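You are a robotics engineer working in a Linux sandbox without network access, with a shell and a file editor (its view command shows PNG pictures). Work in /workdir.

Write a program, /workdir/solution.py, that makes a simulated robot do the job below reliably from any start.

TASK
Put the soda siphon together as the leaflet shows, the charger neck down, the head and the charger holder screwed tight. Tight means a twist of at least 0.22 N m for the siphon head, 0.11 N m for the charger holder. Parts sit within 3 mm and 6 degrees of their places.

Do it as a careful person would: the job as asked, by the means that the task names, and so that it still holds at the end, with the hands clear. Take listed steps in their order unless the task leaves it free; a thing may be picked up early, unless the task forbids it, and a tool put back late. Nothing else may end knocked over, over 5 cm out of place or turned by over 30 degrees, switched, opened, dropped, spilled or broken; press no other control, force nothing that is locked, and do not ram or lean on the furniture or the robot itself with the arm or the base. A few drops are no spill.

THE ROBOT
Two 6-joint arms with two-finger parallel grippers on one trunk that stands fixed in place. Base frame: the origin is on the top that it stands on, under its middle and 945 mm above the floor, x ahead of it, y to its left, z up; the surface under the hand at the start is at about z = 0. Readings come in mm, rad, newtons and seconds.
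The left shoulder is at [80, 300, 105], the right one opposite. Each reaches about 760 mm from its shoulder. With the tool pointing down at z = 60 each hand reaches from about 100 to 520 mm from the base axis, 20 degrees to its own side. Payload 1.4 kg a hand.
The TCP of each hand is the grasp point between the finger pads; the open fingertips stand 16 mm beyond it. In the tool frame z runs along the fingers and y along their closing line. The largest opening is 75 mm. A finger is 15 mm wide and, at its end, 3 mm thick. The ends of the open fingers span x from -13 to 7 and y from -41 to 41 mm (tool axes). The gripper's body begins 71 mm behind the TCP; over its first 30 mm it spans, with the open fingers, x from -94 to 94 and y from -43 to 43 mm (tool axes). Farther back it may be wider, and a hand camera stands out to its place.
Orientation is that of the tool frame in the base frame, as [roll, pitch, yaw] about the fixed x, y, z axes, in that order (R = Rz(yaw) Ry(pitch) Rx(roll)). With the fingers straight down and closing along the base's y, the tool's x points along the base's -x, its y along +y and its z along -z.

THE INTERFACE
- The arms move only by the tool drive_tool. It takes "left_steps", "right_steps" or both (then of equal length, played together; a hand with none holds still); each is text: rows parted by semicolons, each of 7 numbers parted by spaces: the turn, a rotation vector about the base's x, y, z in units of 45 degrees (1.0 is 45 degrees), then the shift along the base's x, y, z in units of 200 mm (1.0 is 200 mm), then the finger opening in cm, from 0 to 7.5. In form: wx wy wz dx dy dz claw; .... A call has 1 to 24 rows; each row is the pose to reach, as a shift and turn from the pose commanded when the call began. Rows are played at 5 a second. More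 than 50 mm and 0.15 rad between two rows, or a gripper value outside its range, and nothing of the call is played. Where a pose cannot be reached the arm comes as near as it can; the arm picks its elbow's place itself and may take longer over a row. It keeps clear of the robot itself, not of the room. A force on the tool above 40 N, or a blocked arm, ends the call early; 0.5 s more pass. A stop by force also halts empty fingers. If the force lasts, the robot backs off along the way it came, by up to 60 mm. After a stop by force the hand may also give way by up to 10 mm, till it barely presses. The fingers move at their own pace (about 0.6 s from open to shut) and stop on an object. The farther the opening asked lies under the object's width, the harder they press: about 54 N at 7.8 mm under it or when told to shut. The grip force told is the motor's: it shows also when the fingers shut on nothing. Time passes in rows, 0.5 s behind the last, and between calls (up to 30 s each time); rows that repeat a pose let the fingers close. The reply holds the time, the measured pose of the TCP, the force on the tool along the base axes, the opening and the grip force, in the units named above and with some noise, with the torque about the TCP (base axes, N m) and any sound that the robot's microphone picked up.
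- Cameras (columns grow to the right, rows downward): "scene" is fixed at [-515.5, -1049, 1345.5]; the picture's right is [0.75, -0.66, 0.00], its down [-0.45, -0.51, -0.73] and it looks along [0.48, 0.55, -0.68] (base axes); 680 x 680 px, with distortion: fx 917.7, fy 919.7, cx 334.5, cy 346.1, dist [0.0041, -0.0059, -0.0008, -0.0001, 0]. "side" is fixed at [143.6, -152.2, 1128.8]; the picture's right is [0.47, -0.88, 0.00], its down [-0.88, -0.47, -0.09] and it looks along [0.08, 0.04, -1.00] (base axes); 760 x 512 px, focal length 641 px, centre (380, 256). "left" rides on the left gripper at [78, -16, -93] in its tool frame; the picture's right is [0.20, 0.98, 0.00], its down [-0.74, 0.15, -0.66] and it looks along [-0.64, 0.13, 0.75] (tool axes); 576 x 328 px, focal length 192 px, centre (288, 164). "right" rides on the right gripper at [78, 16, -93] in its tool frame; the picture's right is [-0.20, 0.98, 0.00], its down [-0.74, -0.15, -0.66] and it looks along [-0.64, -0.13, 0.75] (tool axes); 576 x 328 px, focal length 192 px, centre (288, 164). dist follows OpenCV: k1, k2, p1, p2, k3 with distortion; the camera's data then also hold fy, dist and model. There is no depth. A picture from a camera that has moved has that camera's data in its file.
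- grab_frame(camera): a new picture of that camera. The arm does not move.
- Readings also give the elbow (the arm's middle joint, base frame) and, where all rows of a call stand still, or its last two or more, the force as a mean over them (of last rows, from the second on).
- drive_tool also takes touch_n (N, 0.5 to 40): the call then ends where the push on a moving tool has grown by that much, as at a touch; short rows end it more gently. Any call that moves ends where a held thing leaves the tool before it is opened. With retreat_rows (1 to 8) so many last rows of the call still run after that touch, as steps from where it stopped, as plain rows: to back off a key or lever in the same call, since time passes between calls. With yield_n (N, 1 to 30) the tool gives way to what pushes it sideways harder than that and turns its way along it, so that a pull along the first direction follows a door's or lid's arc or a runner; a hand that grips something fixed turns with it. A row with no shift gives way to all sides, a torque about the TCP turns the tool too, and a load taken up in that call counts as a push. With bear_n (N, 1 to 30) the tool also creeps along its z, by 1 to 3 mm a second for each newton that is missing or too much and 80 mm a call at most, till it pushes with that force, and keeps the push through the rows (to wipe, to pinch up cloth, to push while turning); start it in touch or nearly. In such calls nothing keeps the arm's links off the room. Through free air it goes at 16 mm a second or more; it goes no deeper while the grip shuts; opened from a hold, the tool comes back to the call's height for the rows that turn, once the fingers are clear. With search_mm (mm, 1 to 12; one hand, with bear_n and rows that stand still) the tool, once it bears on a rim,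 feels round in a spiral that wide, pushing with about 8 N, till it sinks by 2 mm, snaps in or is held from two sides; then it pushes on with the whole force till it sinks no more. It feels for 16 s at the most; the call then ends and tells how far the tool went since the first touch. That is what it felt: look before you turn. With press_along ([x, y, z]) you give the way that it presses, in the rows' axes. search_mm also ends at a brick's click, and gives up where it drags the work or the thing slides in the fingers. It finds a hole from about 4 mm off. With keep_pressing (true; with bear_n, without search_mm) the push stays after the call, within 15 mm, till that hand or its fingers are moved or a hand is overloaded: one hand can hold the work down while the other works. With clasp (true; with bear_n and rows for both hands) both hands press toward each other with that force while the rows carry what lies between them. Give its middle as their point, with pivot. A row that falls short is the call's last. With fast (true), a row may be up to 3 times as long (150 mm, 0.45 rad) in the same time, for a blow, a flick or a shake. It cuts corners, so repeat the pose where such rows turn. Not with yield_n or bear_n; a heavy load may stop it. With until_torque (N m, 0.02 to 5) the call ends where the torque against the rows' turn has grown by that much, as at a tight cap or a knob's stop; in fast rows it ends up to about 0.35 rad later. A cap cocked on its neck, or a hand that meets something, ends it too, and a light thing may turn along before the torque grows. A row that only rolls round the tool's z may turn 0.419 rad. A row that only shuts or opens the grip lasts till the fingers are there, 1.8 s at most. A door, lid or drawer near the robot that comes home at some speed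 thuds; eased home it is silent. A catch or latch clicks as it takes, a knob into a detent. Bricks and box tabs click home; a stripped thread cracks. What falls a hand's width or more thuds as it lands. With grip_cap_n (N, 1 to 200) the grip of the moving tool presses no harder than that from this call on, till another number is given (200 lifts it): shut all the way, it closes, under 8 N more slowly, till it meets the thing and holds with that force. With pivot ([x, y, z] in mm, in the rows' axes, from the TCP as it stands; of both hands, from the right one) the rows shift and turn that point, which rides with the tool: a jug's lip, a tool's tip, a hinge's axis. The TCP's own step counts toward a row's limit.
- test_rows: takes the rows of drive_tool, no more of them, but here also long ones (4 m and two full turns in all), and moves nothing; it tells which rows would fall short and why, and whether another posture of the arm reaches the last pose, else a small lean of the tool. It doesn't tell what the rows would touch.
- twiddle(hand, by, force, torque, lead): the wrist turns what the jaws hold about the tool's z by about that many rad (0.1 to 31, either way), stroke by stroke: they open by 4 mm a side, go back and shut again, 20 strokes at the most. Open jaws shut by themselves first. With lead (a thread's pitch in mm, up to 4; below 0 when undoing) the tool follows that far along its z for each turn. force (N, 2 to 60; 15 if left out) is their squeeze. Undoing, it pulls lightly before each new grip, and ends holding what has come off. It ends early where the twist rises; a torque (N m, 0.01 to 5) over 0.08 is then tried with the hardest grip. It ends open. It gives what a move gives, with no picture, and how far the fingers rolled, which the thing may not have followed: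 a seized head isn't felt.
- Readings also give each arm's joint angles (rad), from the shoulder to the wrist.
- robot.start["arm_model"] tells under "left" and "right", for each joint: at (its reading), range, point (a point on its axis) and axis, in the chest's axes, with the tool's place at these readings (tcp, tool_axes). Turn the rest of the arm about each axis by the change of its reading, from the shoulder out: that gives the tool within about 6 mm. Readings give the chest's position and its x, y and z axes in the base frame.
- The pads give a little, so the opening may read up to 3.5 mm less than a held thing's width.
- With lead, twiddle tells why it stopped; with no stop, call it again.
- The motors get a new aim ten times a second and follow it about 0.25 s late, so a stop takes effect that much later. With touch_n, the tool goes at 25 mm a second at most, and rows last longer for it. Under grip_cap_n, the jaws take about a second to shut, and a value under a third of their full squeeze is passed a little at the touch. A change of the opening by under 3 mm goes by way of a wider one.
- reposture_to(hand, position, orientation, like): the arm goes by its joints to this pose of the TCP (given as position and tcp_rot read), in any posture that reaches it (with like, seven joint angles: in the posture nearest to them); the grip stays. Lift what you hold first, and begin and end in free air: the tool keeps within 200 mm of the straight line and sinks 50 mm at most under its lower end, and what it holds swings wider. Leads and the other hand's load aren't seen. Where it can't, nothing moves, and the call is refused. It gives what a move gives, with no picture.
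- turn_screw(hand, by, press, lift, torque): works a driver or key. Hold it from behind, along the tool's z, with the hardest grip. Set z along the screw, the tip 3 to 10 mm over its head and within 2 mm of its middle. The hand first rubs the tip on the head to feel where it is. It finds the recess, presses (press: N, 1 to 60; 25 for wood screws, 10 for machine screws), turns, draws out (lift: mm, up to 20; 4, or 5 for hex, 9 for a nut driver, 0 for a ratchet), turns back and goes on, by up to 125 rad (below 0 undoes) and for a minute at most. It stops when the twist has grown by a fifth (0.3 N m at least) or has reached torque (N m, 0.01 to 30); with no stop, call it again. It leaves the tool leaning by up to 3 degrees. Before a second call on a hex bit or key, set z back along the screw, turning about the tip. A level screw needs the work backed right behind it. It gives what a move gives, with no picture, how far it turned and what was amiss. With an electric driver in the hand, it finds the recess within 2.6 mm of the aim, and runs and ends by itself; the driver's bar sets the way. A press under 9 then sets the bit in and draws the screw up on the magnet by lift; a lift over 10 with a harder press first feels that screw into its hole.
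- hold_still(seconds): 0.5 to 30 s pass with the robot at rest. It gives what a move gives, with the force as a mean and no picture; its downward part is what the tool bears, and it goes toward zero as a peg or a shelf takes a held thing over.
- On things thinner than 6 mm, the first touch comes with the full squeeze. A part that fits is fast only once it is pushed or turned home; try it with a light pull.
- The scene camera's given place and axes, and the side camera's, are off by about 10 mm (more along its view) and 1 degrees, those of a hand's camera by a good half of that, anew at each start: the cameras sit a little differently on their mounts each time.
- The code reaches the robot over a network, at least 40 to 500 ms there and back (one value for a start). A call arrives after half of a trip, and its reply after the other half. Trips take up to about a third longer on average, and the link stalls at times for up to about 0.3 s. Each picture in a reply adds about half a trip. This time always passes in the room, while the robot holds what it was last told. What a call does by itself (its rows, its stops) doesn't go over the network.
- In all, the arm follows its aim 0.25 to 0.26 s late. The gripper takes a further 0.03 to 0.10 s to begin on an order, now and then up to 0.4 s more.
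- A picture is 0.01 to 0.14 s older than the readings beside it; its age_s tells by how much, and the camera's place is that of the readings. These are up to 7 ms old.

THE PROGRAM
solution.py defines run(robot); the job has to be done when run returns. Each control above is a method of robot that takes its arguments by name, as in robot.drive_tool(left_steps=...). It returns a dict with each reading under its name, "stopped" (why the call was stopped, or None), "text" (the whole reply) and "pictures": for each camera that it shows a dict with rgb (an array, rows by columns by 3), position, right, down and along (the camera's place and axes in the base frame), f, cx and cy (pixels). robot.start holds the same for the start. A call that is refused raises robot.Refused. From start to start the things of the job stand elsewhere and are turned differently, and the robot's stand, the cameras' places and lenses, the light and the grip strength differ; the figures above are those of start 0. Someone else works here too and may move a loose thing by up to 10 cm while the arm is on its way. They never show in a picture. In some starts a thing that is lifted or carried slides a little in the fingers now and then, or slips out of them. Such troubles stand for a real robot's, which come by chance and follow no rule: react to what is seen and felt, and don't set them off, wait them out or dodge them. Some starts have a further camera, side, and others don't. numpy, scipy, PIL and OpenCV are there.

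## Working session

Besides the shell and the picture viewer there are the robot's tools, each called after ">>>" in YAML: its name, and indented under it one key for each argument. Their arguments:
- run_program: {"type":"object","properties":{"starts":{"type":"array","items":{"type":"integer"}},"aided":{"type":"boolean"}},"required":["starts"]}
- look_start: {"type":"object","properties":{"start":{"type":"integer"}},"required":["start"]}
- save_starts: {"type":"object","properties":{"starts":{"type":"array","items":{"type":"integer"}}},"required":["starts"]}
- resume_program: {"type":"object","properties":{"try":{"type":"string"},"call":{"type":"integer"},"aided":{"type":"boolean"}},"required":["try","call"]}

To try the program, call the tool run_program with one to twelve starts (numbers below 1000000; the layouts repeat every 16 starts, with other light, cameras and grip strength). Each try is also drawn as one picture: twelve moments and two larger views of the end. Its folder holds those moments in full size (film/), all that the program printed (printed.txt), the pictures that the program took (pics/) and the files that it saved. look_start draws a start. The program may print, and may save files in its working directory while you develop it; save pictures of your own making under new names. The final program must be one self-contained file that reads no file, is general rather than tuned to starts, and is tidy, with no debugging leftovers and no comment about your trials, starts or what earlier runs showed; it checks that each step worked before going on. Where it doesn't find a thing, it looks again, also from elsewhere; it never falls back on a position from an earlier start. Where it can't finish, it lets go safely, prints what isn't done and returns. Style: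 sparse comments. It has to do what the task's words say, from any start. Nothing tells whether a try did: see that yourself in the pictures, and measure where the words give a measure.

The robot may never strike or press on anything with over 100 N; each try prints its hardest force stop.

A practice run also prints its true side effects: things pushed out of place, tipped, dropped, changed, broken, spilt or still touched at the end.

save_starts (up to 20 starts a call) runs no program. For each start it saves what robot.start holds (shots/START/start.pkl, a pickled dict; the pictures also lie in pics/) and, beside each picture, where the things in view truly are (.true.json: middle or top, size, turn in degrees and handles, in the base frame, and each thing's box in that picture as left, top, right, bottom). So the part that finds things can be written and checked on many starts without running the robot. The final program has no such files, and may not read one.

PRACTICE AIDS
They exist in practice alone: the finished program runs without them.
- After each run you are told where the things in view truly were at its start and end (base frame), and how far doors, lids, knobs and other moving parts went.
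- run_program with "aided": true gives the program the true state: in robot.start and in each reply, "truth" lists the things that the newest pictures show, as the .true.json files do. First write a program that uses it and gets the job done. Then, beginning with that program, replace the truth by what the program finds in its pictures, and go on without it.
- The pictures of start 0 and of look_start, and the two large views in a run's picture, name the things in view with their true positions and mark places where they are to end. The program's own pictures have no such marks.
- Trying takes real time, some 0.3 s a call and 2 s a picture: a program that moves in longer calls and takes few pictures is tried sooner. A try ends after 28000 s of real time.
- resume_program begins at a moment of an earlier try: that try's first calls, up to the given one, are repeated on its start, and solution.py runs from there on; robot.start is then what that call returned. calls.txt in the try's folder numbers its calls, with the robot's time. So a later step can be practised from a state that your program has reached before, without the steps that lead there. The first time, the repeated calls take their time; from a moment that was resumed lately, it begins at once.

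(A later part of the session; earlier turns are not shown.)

```bash
cd /workdir && ls -la . src runs && cat mk.sh && cat src/a_geom.py src/b_vision.py
```

```text
.:
total 716
drwxr-xr-x  9 agent agent   4096 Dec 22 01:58 .
drwxr-xr-x 22 root  root    4096 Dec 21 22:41 ..
drwx------  3 agent agent   4096 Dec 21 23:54 .config
-rw-r--r--  1 agent agent 452679 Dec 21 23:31 ba.pkl
-rw-r--r--  1 agent agent    835 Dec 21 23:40 dev.py
-rw-r--r--  1 agent agent    853 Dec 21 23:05 e1.py
-rw-r--r--  1 agent agent   1611 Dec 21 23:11 e2.py
-rw-r--r--  1 agent agent   1098 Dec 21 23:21 e3.py
-rw-r--r--  1 agent agent   1613 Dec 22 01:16 fake.py
-rw-r--r--  1 agent agent   3213 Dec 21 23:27 fing.pkl
-rw-r--r--  1 agent agent   1616 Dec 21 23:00 kin.py
-rwxr-xr-x  1 agent agent    265 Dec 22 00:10 lg.sh
-rw-r--r--  1 agent agent   1926 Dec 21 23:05 lib0.py
-rwxr-xr-x  1 agent agent     71 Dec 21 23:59 mk.sh
-rw-r--r--  1 agent agent    540 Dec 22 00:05 ovs.py
drwxr-xr-x  2 agent agent   4096 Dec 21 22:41 pics
drwxr-xr-x 35 agent agent   4096 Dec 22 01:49 runs
-rw-r--r--  1 agent agent   2653 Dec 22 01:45 s1.py
-rw-r--r--  1 agent agent   1643 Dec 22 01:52 s2.py
-rw-r--r--  1 agent agent   1881 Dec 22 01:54 s3.py
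-rw-r--r--  1 agent agent   1216 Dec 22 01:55 s4.py
-rw-r--r--  1 agent agent    814 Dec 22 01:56 s5.py
-rw-r--r--  1 agent agent   1224 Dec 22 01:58 s6.py
-rw-r--r--  1 agent agent   1146 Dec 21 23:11 sheet.py
drwxr-xr-x 18 agent agent   4096 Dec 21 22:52 shots
-rw-r--r--  1 agent agent    641 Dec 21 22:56 show.py
-rw-r--r--  1 agent agent  45575 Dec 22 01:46 solution.py
drwxr-xr-x  2 agent agent   4096 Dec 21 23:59 src
drwxr-xr-x  3 agent agent   4096 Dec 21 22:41 start0
-rw-r--r--  1 agent agent    489 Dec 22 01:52 sv.py
-rw-r--r--  1 agent agent    893 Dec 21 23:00 t1.py
-rw-r--r--  1 agent agent   1791 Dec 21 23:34 t10.py
-rw-r--r--  1 agent agent   1012 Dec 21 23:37 t11.py
-rw-r--r--  1 agent agent   1063 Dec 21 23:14 t2.py
-rw-r--r--  1 agent agent   2382 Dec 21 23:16 t3.py
-rw-r--r--  1 agent agent   1749 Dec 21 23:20 t4.py
-rw-r--r--  1 agent agent    393 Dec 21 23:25 t5.py
-rw-r--r--  1 agent agent   1679 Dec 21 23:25 t6.py
-rw-r--r--  1 agent agent   4130 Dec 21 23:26 t7.py
-rw-r--r--  1 agent agent   4817 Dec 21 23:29 t8.py
-rw-r--r--  1 agent agent   1665 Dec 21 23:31 t9.py
-rw-r--r--  1 agent agent   1567 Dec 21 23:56 u1.py
-rw-r--r--  1 agent agent    957 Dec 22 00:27 u2.py
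-rw-r--r--  1 agent agent    820 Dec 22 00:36 u3.py
drwxr-xr-x  9 agent agent   4096 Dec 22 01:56 v
-rw-r--r--  1 agent agent   5782 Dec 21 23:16 vis0.py
-rw-r--r--  1 agent agent   5275 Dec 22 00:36 wrap.py
-rw-r--r--  1 agent agent   4159 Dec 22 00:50 x0.py
-rw-r--r--  1 agent agent   3437 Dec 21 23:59 x1.py
-rw-r--r--  1 agent agent   1157 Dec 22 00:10 x2.py
-rw-r--r--  1 agent agent   5497 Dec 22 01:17 x3.py
-rw-r--r--  1 agent agent    505 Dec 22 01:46 x4.py

runs:
total 140
drwxr-xr-x 35 agent agent 4096 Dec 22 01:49 .
drwxr-xr-x  9 agent agent 4096 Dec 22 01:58 ..
drwxr-xr-x  3 agent agent 4096 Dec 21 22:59 002_start9
drwxr-xr-x  4 agent agent 4096 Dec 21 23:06 003_start9
drwxr-xr-x  4 agent agent 4096 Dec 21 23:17 004_start9
drwxr-xr-x  4 agent agent 4096 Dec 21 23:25 005_start15
drwxr-xr-x  4 agent agent 4096 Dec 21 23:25 005_start25
drwxr-xr-x  4 agent agent 4096 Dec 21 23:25 005_start4
drwxr-xr-x  4 agent agent 4096 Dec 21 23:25 005_start9
drwxr-xr-x  5 agent agent 4096 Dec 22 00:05 006_start9
drwxr-xr-x  5 agent agent 4096 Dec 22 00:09 007_start25
drwxr-xr-x  5 agent agent 4096 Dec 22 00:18 008_start25
drwxr-xr-x  5 agent agent 4096 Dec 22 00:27 009_start25
drwxr-xr-x  5 agent agent 4096 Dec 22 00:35 010_start25
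drwxr-xr-x  5 agent agent 4096 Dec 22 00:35 010_start4
drwxr-xr-x  5 agent agent 4096 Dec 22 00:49 011_start25
drwxr-xr-x  5 agent agent 4096 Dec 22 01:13 012_start25
drwxr-xr-x  5 agent agent 4096 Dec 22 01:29 013_start105
drwxr-xr-x  5 agent agent 4096 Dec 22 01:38 013_start25
drwxr-xr-x  5 agent agent 4096 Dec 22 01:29 013_start41
drwxr-xr-x  5 agent agent 4096 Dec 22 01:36 013_start57
drwxr-xr-x  5 agent agent 4096 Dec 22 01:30 013_start73
drwxr-xr-x  5 agent agent 4096 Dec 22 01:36 013_start89
drwxr-xr-x  5 agent agent 4096 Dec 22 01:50 014_start160
drwxr-xr-x  5 agent agent 4096 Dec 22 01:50 014_start161
drwxr-xr-x  5 agent agent 4096 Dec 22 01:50 014_start162
drwxr-xr-x  5 agent agent 4096 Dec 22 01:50 014_start163
drwxr-xr-x  5 agent agent 4096 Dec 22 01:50 014_start164
drwxr-xr-x  5 agent agent 4096 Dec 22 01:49 014_start165
drwxr-xr-x  5 agent agent 4096 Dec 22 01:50 014_start166
drwxr-xr-x  5 agent agent 4096 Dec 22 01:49 014_start167
drwxr-xr-x  5 agent agent 4096 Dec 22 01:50 014_start168
drwxr-xr-x  5 agent agent 4096 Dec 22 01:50 014_start170
drwxr-xr-x  5 agent agent 4096 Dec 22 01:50 014_start171
drwxr-xr-x  5 agent agent 4096 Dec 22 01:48 014_start172

src:
total 60
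drwxr-xr-x 2 agent agent  4096 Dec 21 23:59 .
drwxr-xr-x 9 agent agent  4096 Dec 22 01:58 ..
-rw-r--r-- 1 agent agent  6718 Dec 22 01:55 a_geom.py
-rw-r--r-- 1 agent agent 19578 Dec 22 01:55 b_vision.py
-rw-r--r-- 1 agent agent  9328 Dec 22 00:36 c_world.py
-rw-r--r-- 1 agent agent  8545 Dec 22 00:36 d_motion.py
#!/bin/bash
cd /workdir; cat src/[a-z]_*.py wrap.py "$@" > solution.py
"""Assemble a soda siphon with two arms: sleeve, riser tube, head, charger, holder.

Lengths are in mm, angles in rad. A round part's pose is the middle of its lower end and its axis.
"""
from dataclasses import dataclass, field
from functools import cache, cached_property, lru_cache

import cv2
import numpy as np
from numpy.lib.stride_tricks import sliding_window_view
from scipy.spatial.transform import Rotation

UP = np.array([0.0, 0.0, 1.0])
DEG = np.pi / 180


class Trouble(Exception):
    """A step did not work out."""


def norm(v):
    return np.sqrt(np.square(v).sum(-1))


def unit(v):
    v = np.asarray(v, float)
    return v / (norm(v)[..., None] + 1e-12)


def dot(a, b):
    return (a * b).sum(-1)


def across(v, axis):
    return v - dot(v, axis)[..., None] * axis


def skew(v):
    return np.array([[0, -v[2], v[1]], [v[2], 0, -v[0]], [-v[1], v[0], 0]])


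def turn(rotvec):
    return Rotation.from_rotvec(rotvec).as_matrix()


def rotvec(R):
    return Rotation.from_matrix(R).as_rotvec()


def swing(a, b):
    """The shortest turn that takes direction a to b, as a rotation vector."""
    c = np.cross(a, b)
    return unit(c) * np.arctan2(norm(c), a @ b)


def level(azimuth):
    return np.stack([np.cos(azimuth), np.sin(azimuth), 0 * azimuth], -1)


def bearing(v):
    return np.arctan2(v[..., 1], v[..., 0])


def slanted(ahead, tilt, axis=UP):
    """Tool axes that point down `axis`, raised by `tilt` toward `ahead`, the jaws across both."""
    c, s = (np.asarray(f(tilt))[..., None] for f in (np.cos, np.sin))
    x, z = -ahead * c - axis * s, ahead * s - axis * c
    return np.stack([x, np.cross(z, x), z], -1)


def grid(*axes):
    return np.stack(np.meshgrid(*axes, indexing='ij'), -1).reshape(-1, len(axes))


def span(limit, step):
    n = int(limit / step + 0.5)
    return np.arange(-n, n + 1) * float(step)


# ---------------------------------------------------------------- the arm's build

ARM_BASE = np.array([60.0, 300.0, 0.0])
SHOULDER_OUT, SHOULDER_UP, UPPER_ARM, FOREARM, FOREARM_RISE = 20.0, 105.1, 264.0, 245.0, 60.0
WRIST, HAND, CRANK = 74.0, 166.3, 44.0
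JOINT_LOW = np.array([-2.583, -1.536, 0.035, -1.536, 0.035, -2.059])
JOINT_HIGH = np.array([3.019, 2.059, 3.054, 1.536, 3.107, 2.059])
FULL_OPEN = 75.0


def links(q, side):
    """Joint centres, tool place and tool axes for joint angles q (..., 6); the right arm mirrors the left."""
    out = level(-q[..., 0])
    normal = np.cross(UP, out)

    def pitched(a):
        return out * np.sin(a)[..., None] + UP * np.cos(a)[..., None]

    fore, wrist = q[..., 1] + q[..., 2], q[..., 1] + q[..., 2] + q[..., 3]
    shoulder = ARM_BASE + SHOULDER_OUT * out + SHOULDER_UP * UP
    elbow = shoulder + UPPER_ARM * pitched(q[..., 1])
    crook = elbow + FOREARM_RISE * pitched(fore - np.pi / 2)
    pitch = crook + FOREARM * pitched(fore)
    u, v = pitched(wrist), pitched(wrist - np.pi / 2)
    yaw = pitch + WRIST * u
    s5, c5, s6, c6 = (f(q[..., i])[..., None] for i in (4, 5) for f in (np.sin, np.cos))
    z, y = u * s5 - normal * c5, normal * s5 + u * c5
    x, y = -v * c6 - y * s6, y * c6 - v * s6
    mirror = np.array([1, side, 1])
    joints = np.stack([shoulder, elbow, crook + 45 * pitched(fore), pitch, yaw + 60 * v, yaw], -2) * mirror
    return joints, (yaw + HAND * z + CRANK * x) * mirror, np.stack([x, y * side, z], -1) * mirror[:, None]


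def forward(q, side):
    return links(q, side)[1:]


def inverse(p, R, side):
    """Joint angles for tool poses, and how far they stay inside the arm's range (below 0: out of reach)."""
    mirror = np.array([1, side, 1])
    x, z = R[..., 0] * mirror, R[..., 2] * mirror
    yaw = p * mirror - HAND * z - CRANK * x - ARM_BASE
    x, z = np.broadcast_to(x, yaw.shape), np.broadcast_to(z, yaw.shape)
    q1 = -bearing(yaw)
    out = level(-q1)
    normal = np.cross(UP, out)
    q5 = np.arccos(np.clip(-dot(z, normal), -1, 1))
    wrist = np.arctan2(dot(z, out), z[..., 2]) % (2 * np.pi)
    r = dot(yaw, out) - SHOULDER_OUT - WRIST * np.sin(wrist)
    h = yaw[..., 2] - SHOULDER_UP - WRIST * np.cos(wrist)
    reach, fore = np.hypot(r, h), np.hypot(FOREARM, FOREARM_RISE)
    bend = np.arccos(np.clip((reach ** 2 - UPPER_ARM ** 2 - fore ** 2) / (2 * UPPER_ARM * fore), -1, 1))
    q2 = np.arctan2(r, h) - np.arctan2(fore * np.sin(bend), UPPER_ARM + fore * np.cos(bend))
    q3 = bend + np.arctan2(FOREARM_RISE, FOREARM)
    v = -out * np.cos(wrist)[..., None] + UP * np.sin(wrist)[..., None]
    q6 = np.arctan2(-dot(x, np.cross(v, z)), -dot(x, v))
    q = np.stack([q1, q2, q3, wrist - q2 - q3, q5, q6], -1)
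    room = np.minimum(q - JOINT_LOW, JOINT_HIGH - q).min(-1)
    return q, np.minimum(room, np.minimum(bend - 0.3, np.sin(q5) - 0.25))


def jacobian(q, side):
    """Shift and turn of the tool for each joint (6 by 6)."""
    p, R = forward(q + np.vstack([np.zeros(6), 1e-5 * np.eye(6)]), side)
    return np.hstack([p[1:] - p[0], rotvec(R[1:] @ R[0].T)]).T / 1e-5


def beads(a, b, n):
    return np.linspace(np.array(a, float), np.array(b, float), n)


def hand_balls(opening, side):
    """Balls (x, y, z, radius) that cover gripper, camera and, last, the fingers, in tool axes."""
    body = [(x, y, -85, 19) for x in (-76, -44, -10) for y in (-46, -16, 16, 46)]
    body += [(-44, 0, z, 36) for z in (-112, -140)]
    body += list(beads((5, -8 * side, -125, 9), (64, -15 * side, -106, 9), 5)) + [(84, -17 * side, -100, 19)]
    finger = [(-35, 14, -57, 17), (-5, 15, -55, 17), (-24, 6, -30, 11), (-2, 8, -30, 12),
              (-10, 3, -10, 8), (2, 4, -10, 8), (-4, 2, 4, 6), (3, 2, 11, 5)]
    return np.array(body + [(x, s * (y + opening / 2), z, r) for x, y, z, r in finger for s in (1, -1)])


UPPER_BALLS, LINK_BALLS, FINGER_BALLS = 6, 14, 16


def arm_balls(q, side, opening, load=None):
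    """Middles (..., n, 3) and radii of balls that cover the arm and what it carries."""
    joints, p, R = links(q, side)
    t = np.linspace(0, 1, UPPER_BALLS)[:, None]
    upper = joints[..., :1, :] * (1 - t) + joints[..., 1:2, :] * t
    fore = joints[..., 2:3, :] * (1 - t) + joints[..., 3:4, :] * t
    hand = hand_balls(opening, side)
    if load is not None:
        hand = np.vstack([hand, load])
    middles = p[..., None, :] + hand[:, :3] @ np.swapaxes(R, -1, -2)
    radii = np.r_[50, 44, 42, 42, 50, 56, 52, 42, 38, 38, 40, 48, 42, 44, hand[:, 3]]
    return np.concatenate([upper, fore, joints[..., 4:, :], middles], -2), radii


def corner_gap(r, h):
    return np.hypot(np.maximum(r, 0), np.maximum(h, 0)) + np.minimum(np.maximum(r, h), 0)


def ball_gap(X, balls):
    squared = dot(X, X)[..., None] - 2 * X @ balls[:, :3].T + dot(balls[:, :3], balls[:, :3])
    return (np.sqrt(np.abs(squared)) - balls[:, 3]).min(-1)


# ---------------------------------------------------------------- round parts in pictures

class Shape:
    """A solid of revolution: (radius, height) from the bottom up, the heights of its creases, its top holes."""

    def __init__(self, profile, creases=(), holes=()):
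        self.profile = np.array(profile, float)
        self.creases, self.holes = tuple(creases), tuple(holes)
        self.radius, self.height = self.profile.max(0)

    def radius_at(self, z):
        heights = np.maximum.accumulate(self.profile[:, 1]) + 1e-6 * np.arange(len(self.profile))
        return np.interp(z, heights, self.profile[:, 0], left=-99, right=-99)

    def gap(self, r, z):
        """About the distance of points (radius, height) from the surface; below 0 inside."""
        a, b = self.profile[:-1], self.profile[1:]
        r, z = r[..., None], z[..., None]
        h = np.maximum(a[:, 1] - z, z - b[:, 1])
        return corner_gap(r - np.maximum(a[:, 0], b[:, 0]), h).min(-1)

    def topped(self, part, z):
        """This shape with another one set into or onto it, its lower end at height z."""
        upper = part.profile + [0, z]
        if part.profile[0, 0] > self.radius_at(z + 1):
            joint = [self.profile[self.profile[:, 1] < z], [(self.radius_at(z - 0.01), z)], upper]
        else:
            joint = [self.profile, [(part.radius_at(self.height - z - 1), self.height)],
                     upper[upper[:, 1] > self.height - 0.01]]
        profile = np.vstack(joint)
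        profile = profile[np.r_[True, norm(np.diff(profile, axis=0)) > 0.05]]
        return Shape(profile, self.creases + tuple(c + z for c in part.creases), part.holes)

    def lying(self, azimuth):
        """Pose on its side, its middle over the origin and its top toward `azimuth`."""
        slopes = span(0.2, 0.002)[:, None]
        heights = (self.profile[:, 0] * np.cos(slopes) - (self.profile[:, 1] - self.height / 2) * np.sin(slopes)).max(1)
        axis = unit(level(azimuth) + UP * np.tan(slopes[heights.argmin()]))
        return UP * heights.min() - axis * self.height / 2, axis

    @lru_cache(3000)
    def outline(self, out, up, step):
        """Visible edge points and their tangents for an eye `out` along x from the axis and `up` above the bottom."""
        P = np.vstack([[0, self.profile[0, 1]], self.profile, [0, self.height]])
        d = np.diff(P, axis=0)
        length = norm(d)
        nr, nz = d[:, 1] / length, -d[:, 0] / length
        cos = (P[:-1, 0] - nz * (up - P[:-1, 1]) / np.maximum(nr, 1e-9)) / out
        points, tangents = [np.zeros((0, 3))], [np.zeros((0, 3))]
        for k in np.flatnonzero((nr > 1e-3) & (np.abs(cos) < 1)):
            n = max(1, round(length[k] / step))
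            rz = P[k] + ((np.arange(n) + 0.5) / n)[:, None] * d[k]
            for sign in (1, -1):
                lift = np.array([[cos[k], sign * np.sqrt(1 - cos[k] ** 2), 0], UP])
                points.append(rz @ lift)
                tangents.append(np.tile(d[k] @ lift / length[k], (n, 1)))
        rings = [(*P[k], k) for k in range(1, len(P) - 1)]
        if up > self.height + 0.15 * out:
            rings += [(r, self.height, 0) for r in self.holes]
< truncated lines 350-372 >
...), (8.1, 62.9), (6.1, 64.5)])
HOLDER = Shape([(16.7, 0), (16.7, 55), (16, 58.4), (14.6, 61.3), (9.8, 63.8), (4, 65)])

FINGER = np.array([(7.7, 0, 15.7), (-6.8, 0, 11.9), (-48.1, 0, -45), (7.4, 1.95, 17.35), (7.7, 7.3, -12.95),
                   (7.8, 22, -48), (8, 29, -60), (8, 0, -72), (8, 29, -72), (-60, 0, -70)])
FINGER_EDGES = [(0, 1, 3), (1, 2, 14), (3, 4, 7), (4, 5, 10)]
HOUSING = grid((-80, 12), (-60, 60), (-66, -110))


def finger_corners(opening):
    return [(FINGER + [0, opening / 2, 0]) * [1, s, 1] for s in (1, -1)]


DIRECTIONS, SLIDE = 12, 12
TINTS = np.array([[1 / 3, 1 / 3, 1 / 3], [1, -1, 0], [0, 1, -1]]).T


@cache
def slides(reach):
    return grid(span(reach, 1), span(reach, 1))


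def in_sight(eye, X, balls, solids):
    """Which lines from `eye` to X miss all balls and solids."""
    ray, length = unit(X - eye), norm(X - eye)[:, None]
    to = balls[:, :3] - eye[..., None, :]
    t = dot(ray[:, None], to)
    clear = ~((dot(to, to) - t ** 2 < balls[:, 3] ** 2) & (t > 0) & (t < length)).any(1)
    for solid in solids:
        middle, size = solid.bounds()
        t = dot(middle - eye, ray)[:, None]
        near = np.flatnonzero(norm(eye + t * ray - middle) < size)
        t = np.clip(t + np.linspace(-size, size, 40), 0, length - 3)[near]
        clear[near] &= solid.gap(X[near, None] + (t - length[near])[..., None] * ray[near, None]).min(1) > 0.7
    return clear


class View:
    """One picture with its camera: `eye` is its place, the rows of R are right, down and along."""

    def __init__(self, picture):
        self.eye = np.array(picture['position'], float)
        self.R = turn(rotvec(np.array([picture[k] for k in ('right', 'down', 'along')], float)))
        self.focal = np.array([picture['f'], picture.get('fy', picture['f'])])
        self.centre = np.array([picture['cx'], picture['cy']]) - 0.5
        self.rgb = cv2.GaussianBlur(np.asarray(picture['rgb'], np.float32) + 12, (0, 0), 0.7)
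        self.free = np.ones(self.rgb.shape[:2], np.float32)
        self.balls, self.solids, self.white = np.zeros((0, 4)), [], None

    def pixels(self, X):
        local = (X - self.eye) @ self.R.T
        return local[..., :2] / np.maximum(local[..., 2:], 1) * self.focal + self.centre

    def ground(self, uv, z):
        """Where pixels' rays meet the level plane at height z; far off where they miss it."""
        ray = np.c_[(uv - self.centre) / self.focal, np.ones(len(uv))] @ self.R
        t = (z - self.eye[2]) / ray[:, 2:]
        return self.eye + ray * np.where(t > 0, t, 1e4)

    def normals(self, X, T):
        d = unit(self.pixels(X + 0.01 * T) - self.pixels(X))
        return np.stack([-d[..., 1], d[..., 0]], -1)

    def cover(self, X):
        hull = cv2.convexHull(np.round(self.pixels(X)).astype(np.int32))
        cv2.fillConvexPoly(self.free, hull, 0)
        cv2.polylines(self.free, [hull], True, 0, 4)

    @staticmethod
    def read(image, uv):
        flat = uv.reshape(len(uv), -1, 2).astype(np.float32)
        parts = [cv2.remap(image, flat[i:i + 30000], None, cv2.INTER_LINEAR) for i in range(0, len(flat), 30000)]
        return np.concatenate(parts).reshape(uv.shape[:-1] + image.shape[2:])

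    def open_at(self, uv):
        inside = ((uv > 2) & (uv < np.array(self.free.shape[::-1]) - 3)).all(-1)
        return inside & (self.read(self.free, uv) > 0.99)

    def likeness(self, rgb, colour):
        """Near 1 for that colour: brightness and two hues beside the counter's, then their spreads."""
        tint = np.log(np.maximum(rgb, 1) / self.white) @ TINTS
        return np.exp(-(norm((tint - colour[0]) / colour[1]) / 1.5) ** 4)

    def unblocked(self, X):
        return in_sight(self.eye, X, self.balls, self.solids)

    @cached_property
    def edge_maps(self):
        """For each edge direction: near 1 on a clear edge, about 0 in clutter. The last map is `free`."""
        soft = np.log(cv2.GaussianBlur(self.rgb, (0, 0), 0.8))
        gx, gy = (cv2.Sobel(soft, -1, i, 1 - i) / 8 for i in (1, 0))
        xx, xy, yy, maps = dot(gx, gx), dot(gx, gy), dot(gy, gy), []
        for c, s, _ in level(np.arange(DIRECTIONS) * np.pi / DIRECTIONS).tolist():
            a = np.abs(xx * c * c + 2 * xy * c * s + yy * s * s)
            a, b = np.sqrt(a), np.sqrt(np.abs(xx + yy - a))
            maps.append((a - b) / (a + b + 0.03) * self.free)
        return np.pad(maps + [self.free], ((0, 0), (2 * SLIDE,) * 2, (2 * SLIDE,) * 2))

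    def sweep(self, uv, n, reach):
        """How well edge points fit the picture when slid by up to `reach` whole pixels: slides and scores."""
        windows = sliding_window_view(self.edge_maps, (2 * reach + 1,) * 2, (1, 2))
        direction = np.round(bearing(n) / np.pi * DIRECTIONS).astype(int) % DIRECTIONS
        u, v = np.clip(np.round(uv).astype(int) + 2 * SLIDE - reach, 0, np.array(windows.shape[2:0:-1]) - 1).T
        score = windows[direction, v, u].sum(0) / (windows[-1, v, u].sum(0) + 0.1 * len(uv) + 5)
        return slides(reach), score.T.ravel()

    def nearest_edges(self, uv, n, reach):
        """Offset along n to the likeliest edge within `reach` pixels, and its weight."""
        offsets = span(reach + 1, 0.5)
        line = uv[:, None] + offsets[:, None] * n[:, None]
        strip = sum(self.read(self.rgb, line + k * n[:, None, ::-1] * [1, -1]) for k in (-1, 0, 1)) / 3
        g = norm((strip[:, 2:] - strip[:, :-2]) / (strip.mean(1, keepdims=True) + 1))
        before, mid, after, offsets = g[:, :-2], g[:, 1:-1], g[:, 2:], offsets[2:-2]
        merit = ((mid >= before) & (mid > after)) * mid / (mid + 0.06) * np.exp(-(offsets / reach) ** 2)
        i = merit.argmax(1)
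        a, b, c, merit = (v[np.arange(len(i)), i] for v in (before, mid, after, merit))
        fine = 0.25 * np.clip((a - c) / np.minimum(a - 2 * b + c, -1e-9), -1, 1)
        return offsets[i] + fine, (merit > 0) * b ** 2 / (b ** 2 + 0.04 ** 2)

    def edge_points(self, shape, p, axis, heights=(-1, 999), grain=1.0):
        up = (self.eye - p) @ axis
        out = self.eye - p - up * axis
        R = np.array([unit(out), skew(axis) @ unit(out), axis])
        out, up = max(round(norm(out) / grain), 1) * grain, round(up / grain) * grain
        reach = np.hypot(out, up - (max(heights[0], 0) + min(heights[1], shape.height)) / 2)
        X, T = shape.outline(out, up, 2.5 * reach / self.focal[0])
        keep = (X[:, 2] > heights[0]) & (X[:, 2] < heights[1])
        return X[keep] @ R + p, T[keep] @ R

    def visible(self, X, T):
        keep = ((X - self.eye) @ self.R[2] > 20) & self.unblocked(X)
        if len(X):
            keep &= self.open_at(self.pixels(X))
        return X[keep], T[keep]


@dataclass
class Sight:
    """A rigid model matched to a picture: turned by R about `pivot`, then shifted."""
    pivot: np.ndarray
    shift: np.ndarray = field(default_factory=lambda: np.zeros(3))
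    R: np.ndarray = field(default_factory=lambda: np.eye(3))
    quality = merit = count = 0
    info = prior = p = axis = rest = None

    def moved(self, X):
        return (X - self.pivot) @ self.R.T + self.pivot + self.shift

    def at(self, z):
        return self.p + z * self.axis


def refine(view, model, sight, prior, reaches=(4, 3, 2, 2, 1.5, 1.5)):
    """Pull a model onto the picture's edges. `model(sight)` gives its edge points and tangents."""
    sight.prior = prior
    for reach in reaches:
        X, T = view.visible(*model(sight))
        if len(X) < 10:
            sight.quality = 0
            break
        n, local = view.normals(X, T), (X - view.eye) @ view.R.T
        offset, weight = view.nearest_edges(view.pixels(X), n, reach)
        g = n * view.focal / local[:, 2:]
        g = np.c_[g, -dot(g, local[:, :2]) / local[:, 2]] @ view.R
        A = np.c_[g, np.cross(X - sight.pivot - sight.shift, g)]
        state, step = np.r_[sight.shift, rotvec(sight.R)], np.zeros(6)
        for _ in range(5):
            miss = offset - A @ step
            w = weight / (1 + (miss / (0.25 * reach + 0.1)) ** 2) ** 2 * min(3, 300 / len(X))
            sight.info = A.T @ (A * w[:, None])
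            step = np.linalg.solve(sight.info + prior, A.T @ (w * offset) - prior @ state)
        sight.shift, sight.R = sight.shift + step[:3], turn(step[3:]) @ sight.R
        sight.quality, sight.count = float(np.mean(weight * np.exp(-(miss / 0.7) ** 2))), len(X)
    return sight


def match(view, model, pivot, doubt, lean_doubt, tries=3):
    """Search round a model's expected pose, which is uncertain by `doubt` mm and `lean_doubt` rad."""
    X, T = model(Sight(pivot))
    keep = view.unblocked(X)
    X, T = X[keep], T[keep]
    ray, depth = unit(pivot - view.eye), (pivot - view.eye) @ view.R[2]
    if len(X) < 10 or depth < 30:
        return Sight(pivot)
    X, T = X[::len(X) // 100 + 1], T[::len(X) // 100 + 1]
    n, pixel = view.normals(X, T), depth / view.focal[0]
    size = np.clip(np.ptp(view.pixels(X), axis=0).max() / 2, 5, 90)
    reach = int(min(SLIDE, 2.5 * doubt / pixel + 1))
    tiles = span(2.4 * doubt, (2 * reach + 1) * pixel)
    places = grid(tiles, tiles, span(2 * doubt, max(2.0 / size * depth, doubt / 2))) @ [view.R[0], view.R[1], ray]
    found = []
    for roll in span(2 * lean_doubt, max(3.0 / size, lean_doubt)):
        R = turn(roll * ray)
        for place in places[(norm(places) < 2.6 * doubt) & (places @ view.R[2] > -0.6 * depth)]:
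            slide, score = view.sweep(view.pixels((X - pivot) @ R.T + pivot + place), n, reach)
            best = np.argsort(-score)[:12]
            shifts = place + slide[best] @ view.R[:2] * (depth + place @ view.R[2]) / view.focal[0]
            score = score[best] - 0.01 * (dot(shifts, shifts) / doubt ** 2 + (roll / lean_doubt) ** 2)
            found += zip(score, shifts, [R] * 12)
    prior = np.diag([doubt ** -2.0] * 3 + [lean_doubt ** -2.0] * 3)
    starts, sights = [], []
    for _, shift, R in sorted(found, key=lambda f: -f[0])[:500]:
        if len(starts) < tries and all(norm(across(shift - s, ray)) > 2.5 * pixel or norm(shift - s) > 3 / size * depth
                                       for s in starts):
            starts.append(shift)
            sights.append(refine(view, model, Sight(pivot, shift, R), prior))
    return max(sights, key=lambda s: s.quality * s.count / (s.count + 15) - 0.005 * dot(s.shift, s.shift) / doubt ** 2)


def find_round(view, shape, p, axis, doubt, lean_doubt, heights=(-1, 999)):
    def model(sight):
        return view.edge_points(shape, sight.moved(p), sight.R @ axis, heights)

    X, _ = view.visible(*view.edge_points(shape, p, axis, heights))
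    pivot = p + axis * (np.mean((X - p) @ axis) if len(X) else shape.height / 2)
    sight = match(view, model, pivot, doubt, lean_doubt)
    sight.p, sight.axis = sight.moved(p), sight.R @ axis
    return sight


def colour_match(view, part, sight):
    """The share of a sighted part that has the part's colour."""
    z = np.linspace(*part.coloured, 5)[:, None, None]
    side = unit(np.cross(sight.axis, sight.pivot - view.eye)) * np.array([[-0.6], [0], [0.6]])
    X = (sight.at(z) + side * part.shape.radius_at(z)).reshape(-1, 3)
    X = view.visible(X, X)[0]
    return view.likeness(view.read(view.rgb, view.pixels(X)), part.colour).mean() if len(X) > 2 else 0.5


def scan(view, part, rests, within, tries=4):
    """Sightings of a part that rests in one of the poses `rests`, shifted over the counter to places `within`."""
    tint = cv2.dilate(cv2.blur(view.likeness(view.rgb, part.colour), (3, 3)), np.ones((5, 5))) * view.free
    tile, mark = 2 * SLIDE + 1, np.mean(part.coloured)
    corners = grid(*(np.linspace(0, n - tile, n // tile + 1).astype(int) for n in tint.shape[::-1]))
    tint = sliding_window_view(tint, (tile, tile))[corners[:, 1], corners[:, 0]].swapaxes(1, 2).reshape(len(corners), -1)
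    tiles, tint = corners[tint.max(1) > 0.5] + SLIDE, tint[tint.max(1) > 0.5]
    found = []
    for foot, axis, heights in rests:
        X = view.ground(tiles, foot[2] + mark * axis[2])
        near = np.flatnonzero((norm(X - view.eye) < 650) & within(X))
        for i in near[view.unblocked(X[near])]:
            E, T = view.edge_points(part.shape, X[i] - mark * axis, axis, heights, grain=20)
            E, T = E[::len(E) // 70 + 1], T[::len(E) // 70 + 1]
            slide, score = view.sweep(view.pixels(E), view.normals(E, T), SLIDE)
            j = (score * tint[i]).argmax()
            found.append((score[j] * tint[i, j], view.ground(tiles[i] + slide[j:j + 1], X[i, 2])[0], axis, heights))
    sights = []
    for _, middle, axis, heights in sorted(found, key=lambda f: -f[0])[:tries]:
        p, doubt = middle - mark * axis, 0.025 * norm(middle - view.eye)
        sight = refine(view, lambda s: view.edge_points(part.shape, s.moved(p), s.R @ axis, heights),
                       Sight(middle), np.diag([doubt ** -2.0] * 3 + [(4 * DEG) ** -2] * 3))
        sight.p, sight.axis, sight.rest = sight.moved(p), sight.R @ axis, (p, axis, heights)
        sight.merit = sight.quality * sight.count / (sight.count + 12) * min(1, 2 * colour_match(view, part, sight))
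        sights.append(sight)
    return sights


def frame_score(view, corners, places, slack):
    """How well a rectangle's edges fit the picture at each place (x, y, turn), within `slack` pixels."""
    sides = np.roll(corners, -1, 0) - corners
    X = (corners[:, None] + np.linspace(0.05, 0.95, 10)[:, None] * sides[:, None]).reshape(-1, 3)
    R = np.swapaxes(turn(places[:, 2:] * UP), 1, 2)
    X, T = X @ R + places[:, None] * [1, 1, 0], np.repeat(unit(sides), 10, 0) @ R
    maps = np.array([cv2.dilate(m, np.ones((2 * slack + 1,) * 2)) - cv2.blur(np.abs(m), (25, 25))
                     for m in view.edge_maps[:-1]]) * view.edge_maps[-1]
    direction = np.round(bearing(view.normals(X, T)) / np.pi * DIRECTIONS).astype(int) % DIRECTIONS
    u, v = np.moveaxis(np.clip(view.pixels(X) + 2 * SLIDE + 0.5, 0, np.array(maps.shape[:0:-1]) - 1).astype(int), -1, 0)
    return (maps[direction, v, u] * ((X - view.eye) @ view.R[2] > 50)).sum(1)


def finger_outline(opening):
    X, T = [], []
    for corners in finger_corners(opening):
        for a, b, n in FINGER_EDGES:
            X.append(corners[a] + np.linspace(0.12, 0.88, n)[:, None] * (corners[b] - corners[a]))
            T.append(np.tile(unit(corners[b] - corners[a]), (n, 1)))
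    return np.vstack(X), np.vstack(T)


def find_fingers(view):
    """Match the open fingers in a view whose camera is given in tool axes."""
    X, T = finger_outline(FULL_OPEN)
    n, shifts = view.normals(X, T), grid(span(11, 1), span(11, 1), span(22, 2)) @ view.R
    u, v = np.moveaxis(np.round(view.pixels(X + shifts[:, None])).astype(int) + 2 * SLIDE, -1, 0)
    score = view.edge_maps[np.round(bearing(n) / np.pi * DIRECTIONS).astype(int) % DIRECTIONS, v, u].mean(1)
    sight = Sight(view.eye, shifts[score.argmax()])
    prior = np.diag([8.0 ** -2] * 3 + [(0.5 * DEG) ** -2] * 3)
    return refine(view, lambda s: (s.moved(X), T @ s.R.T), sight, prior)
```

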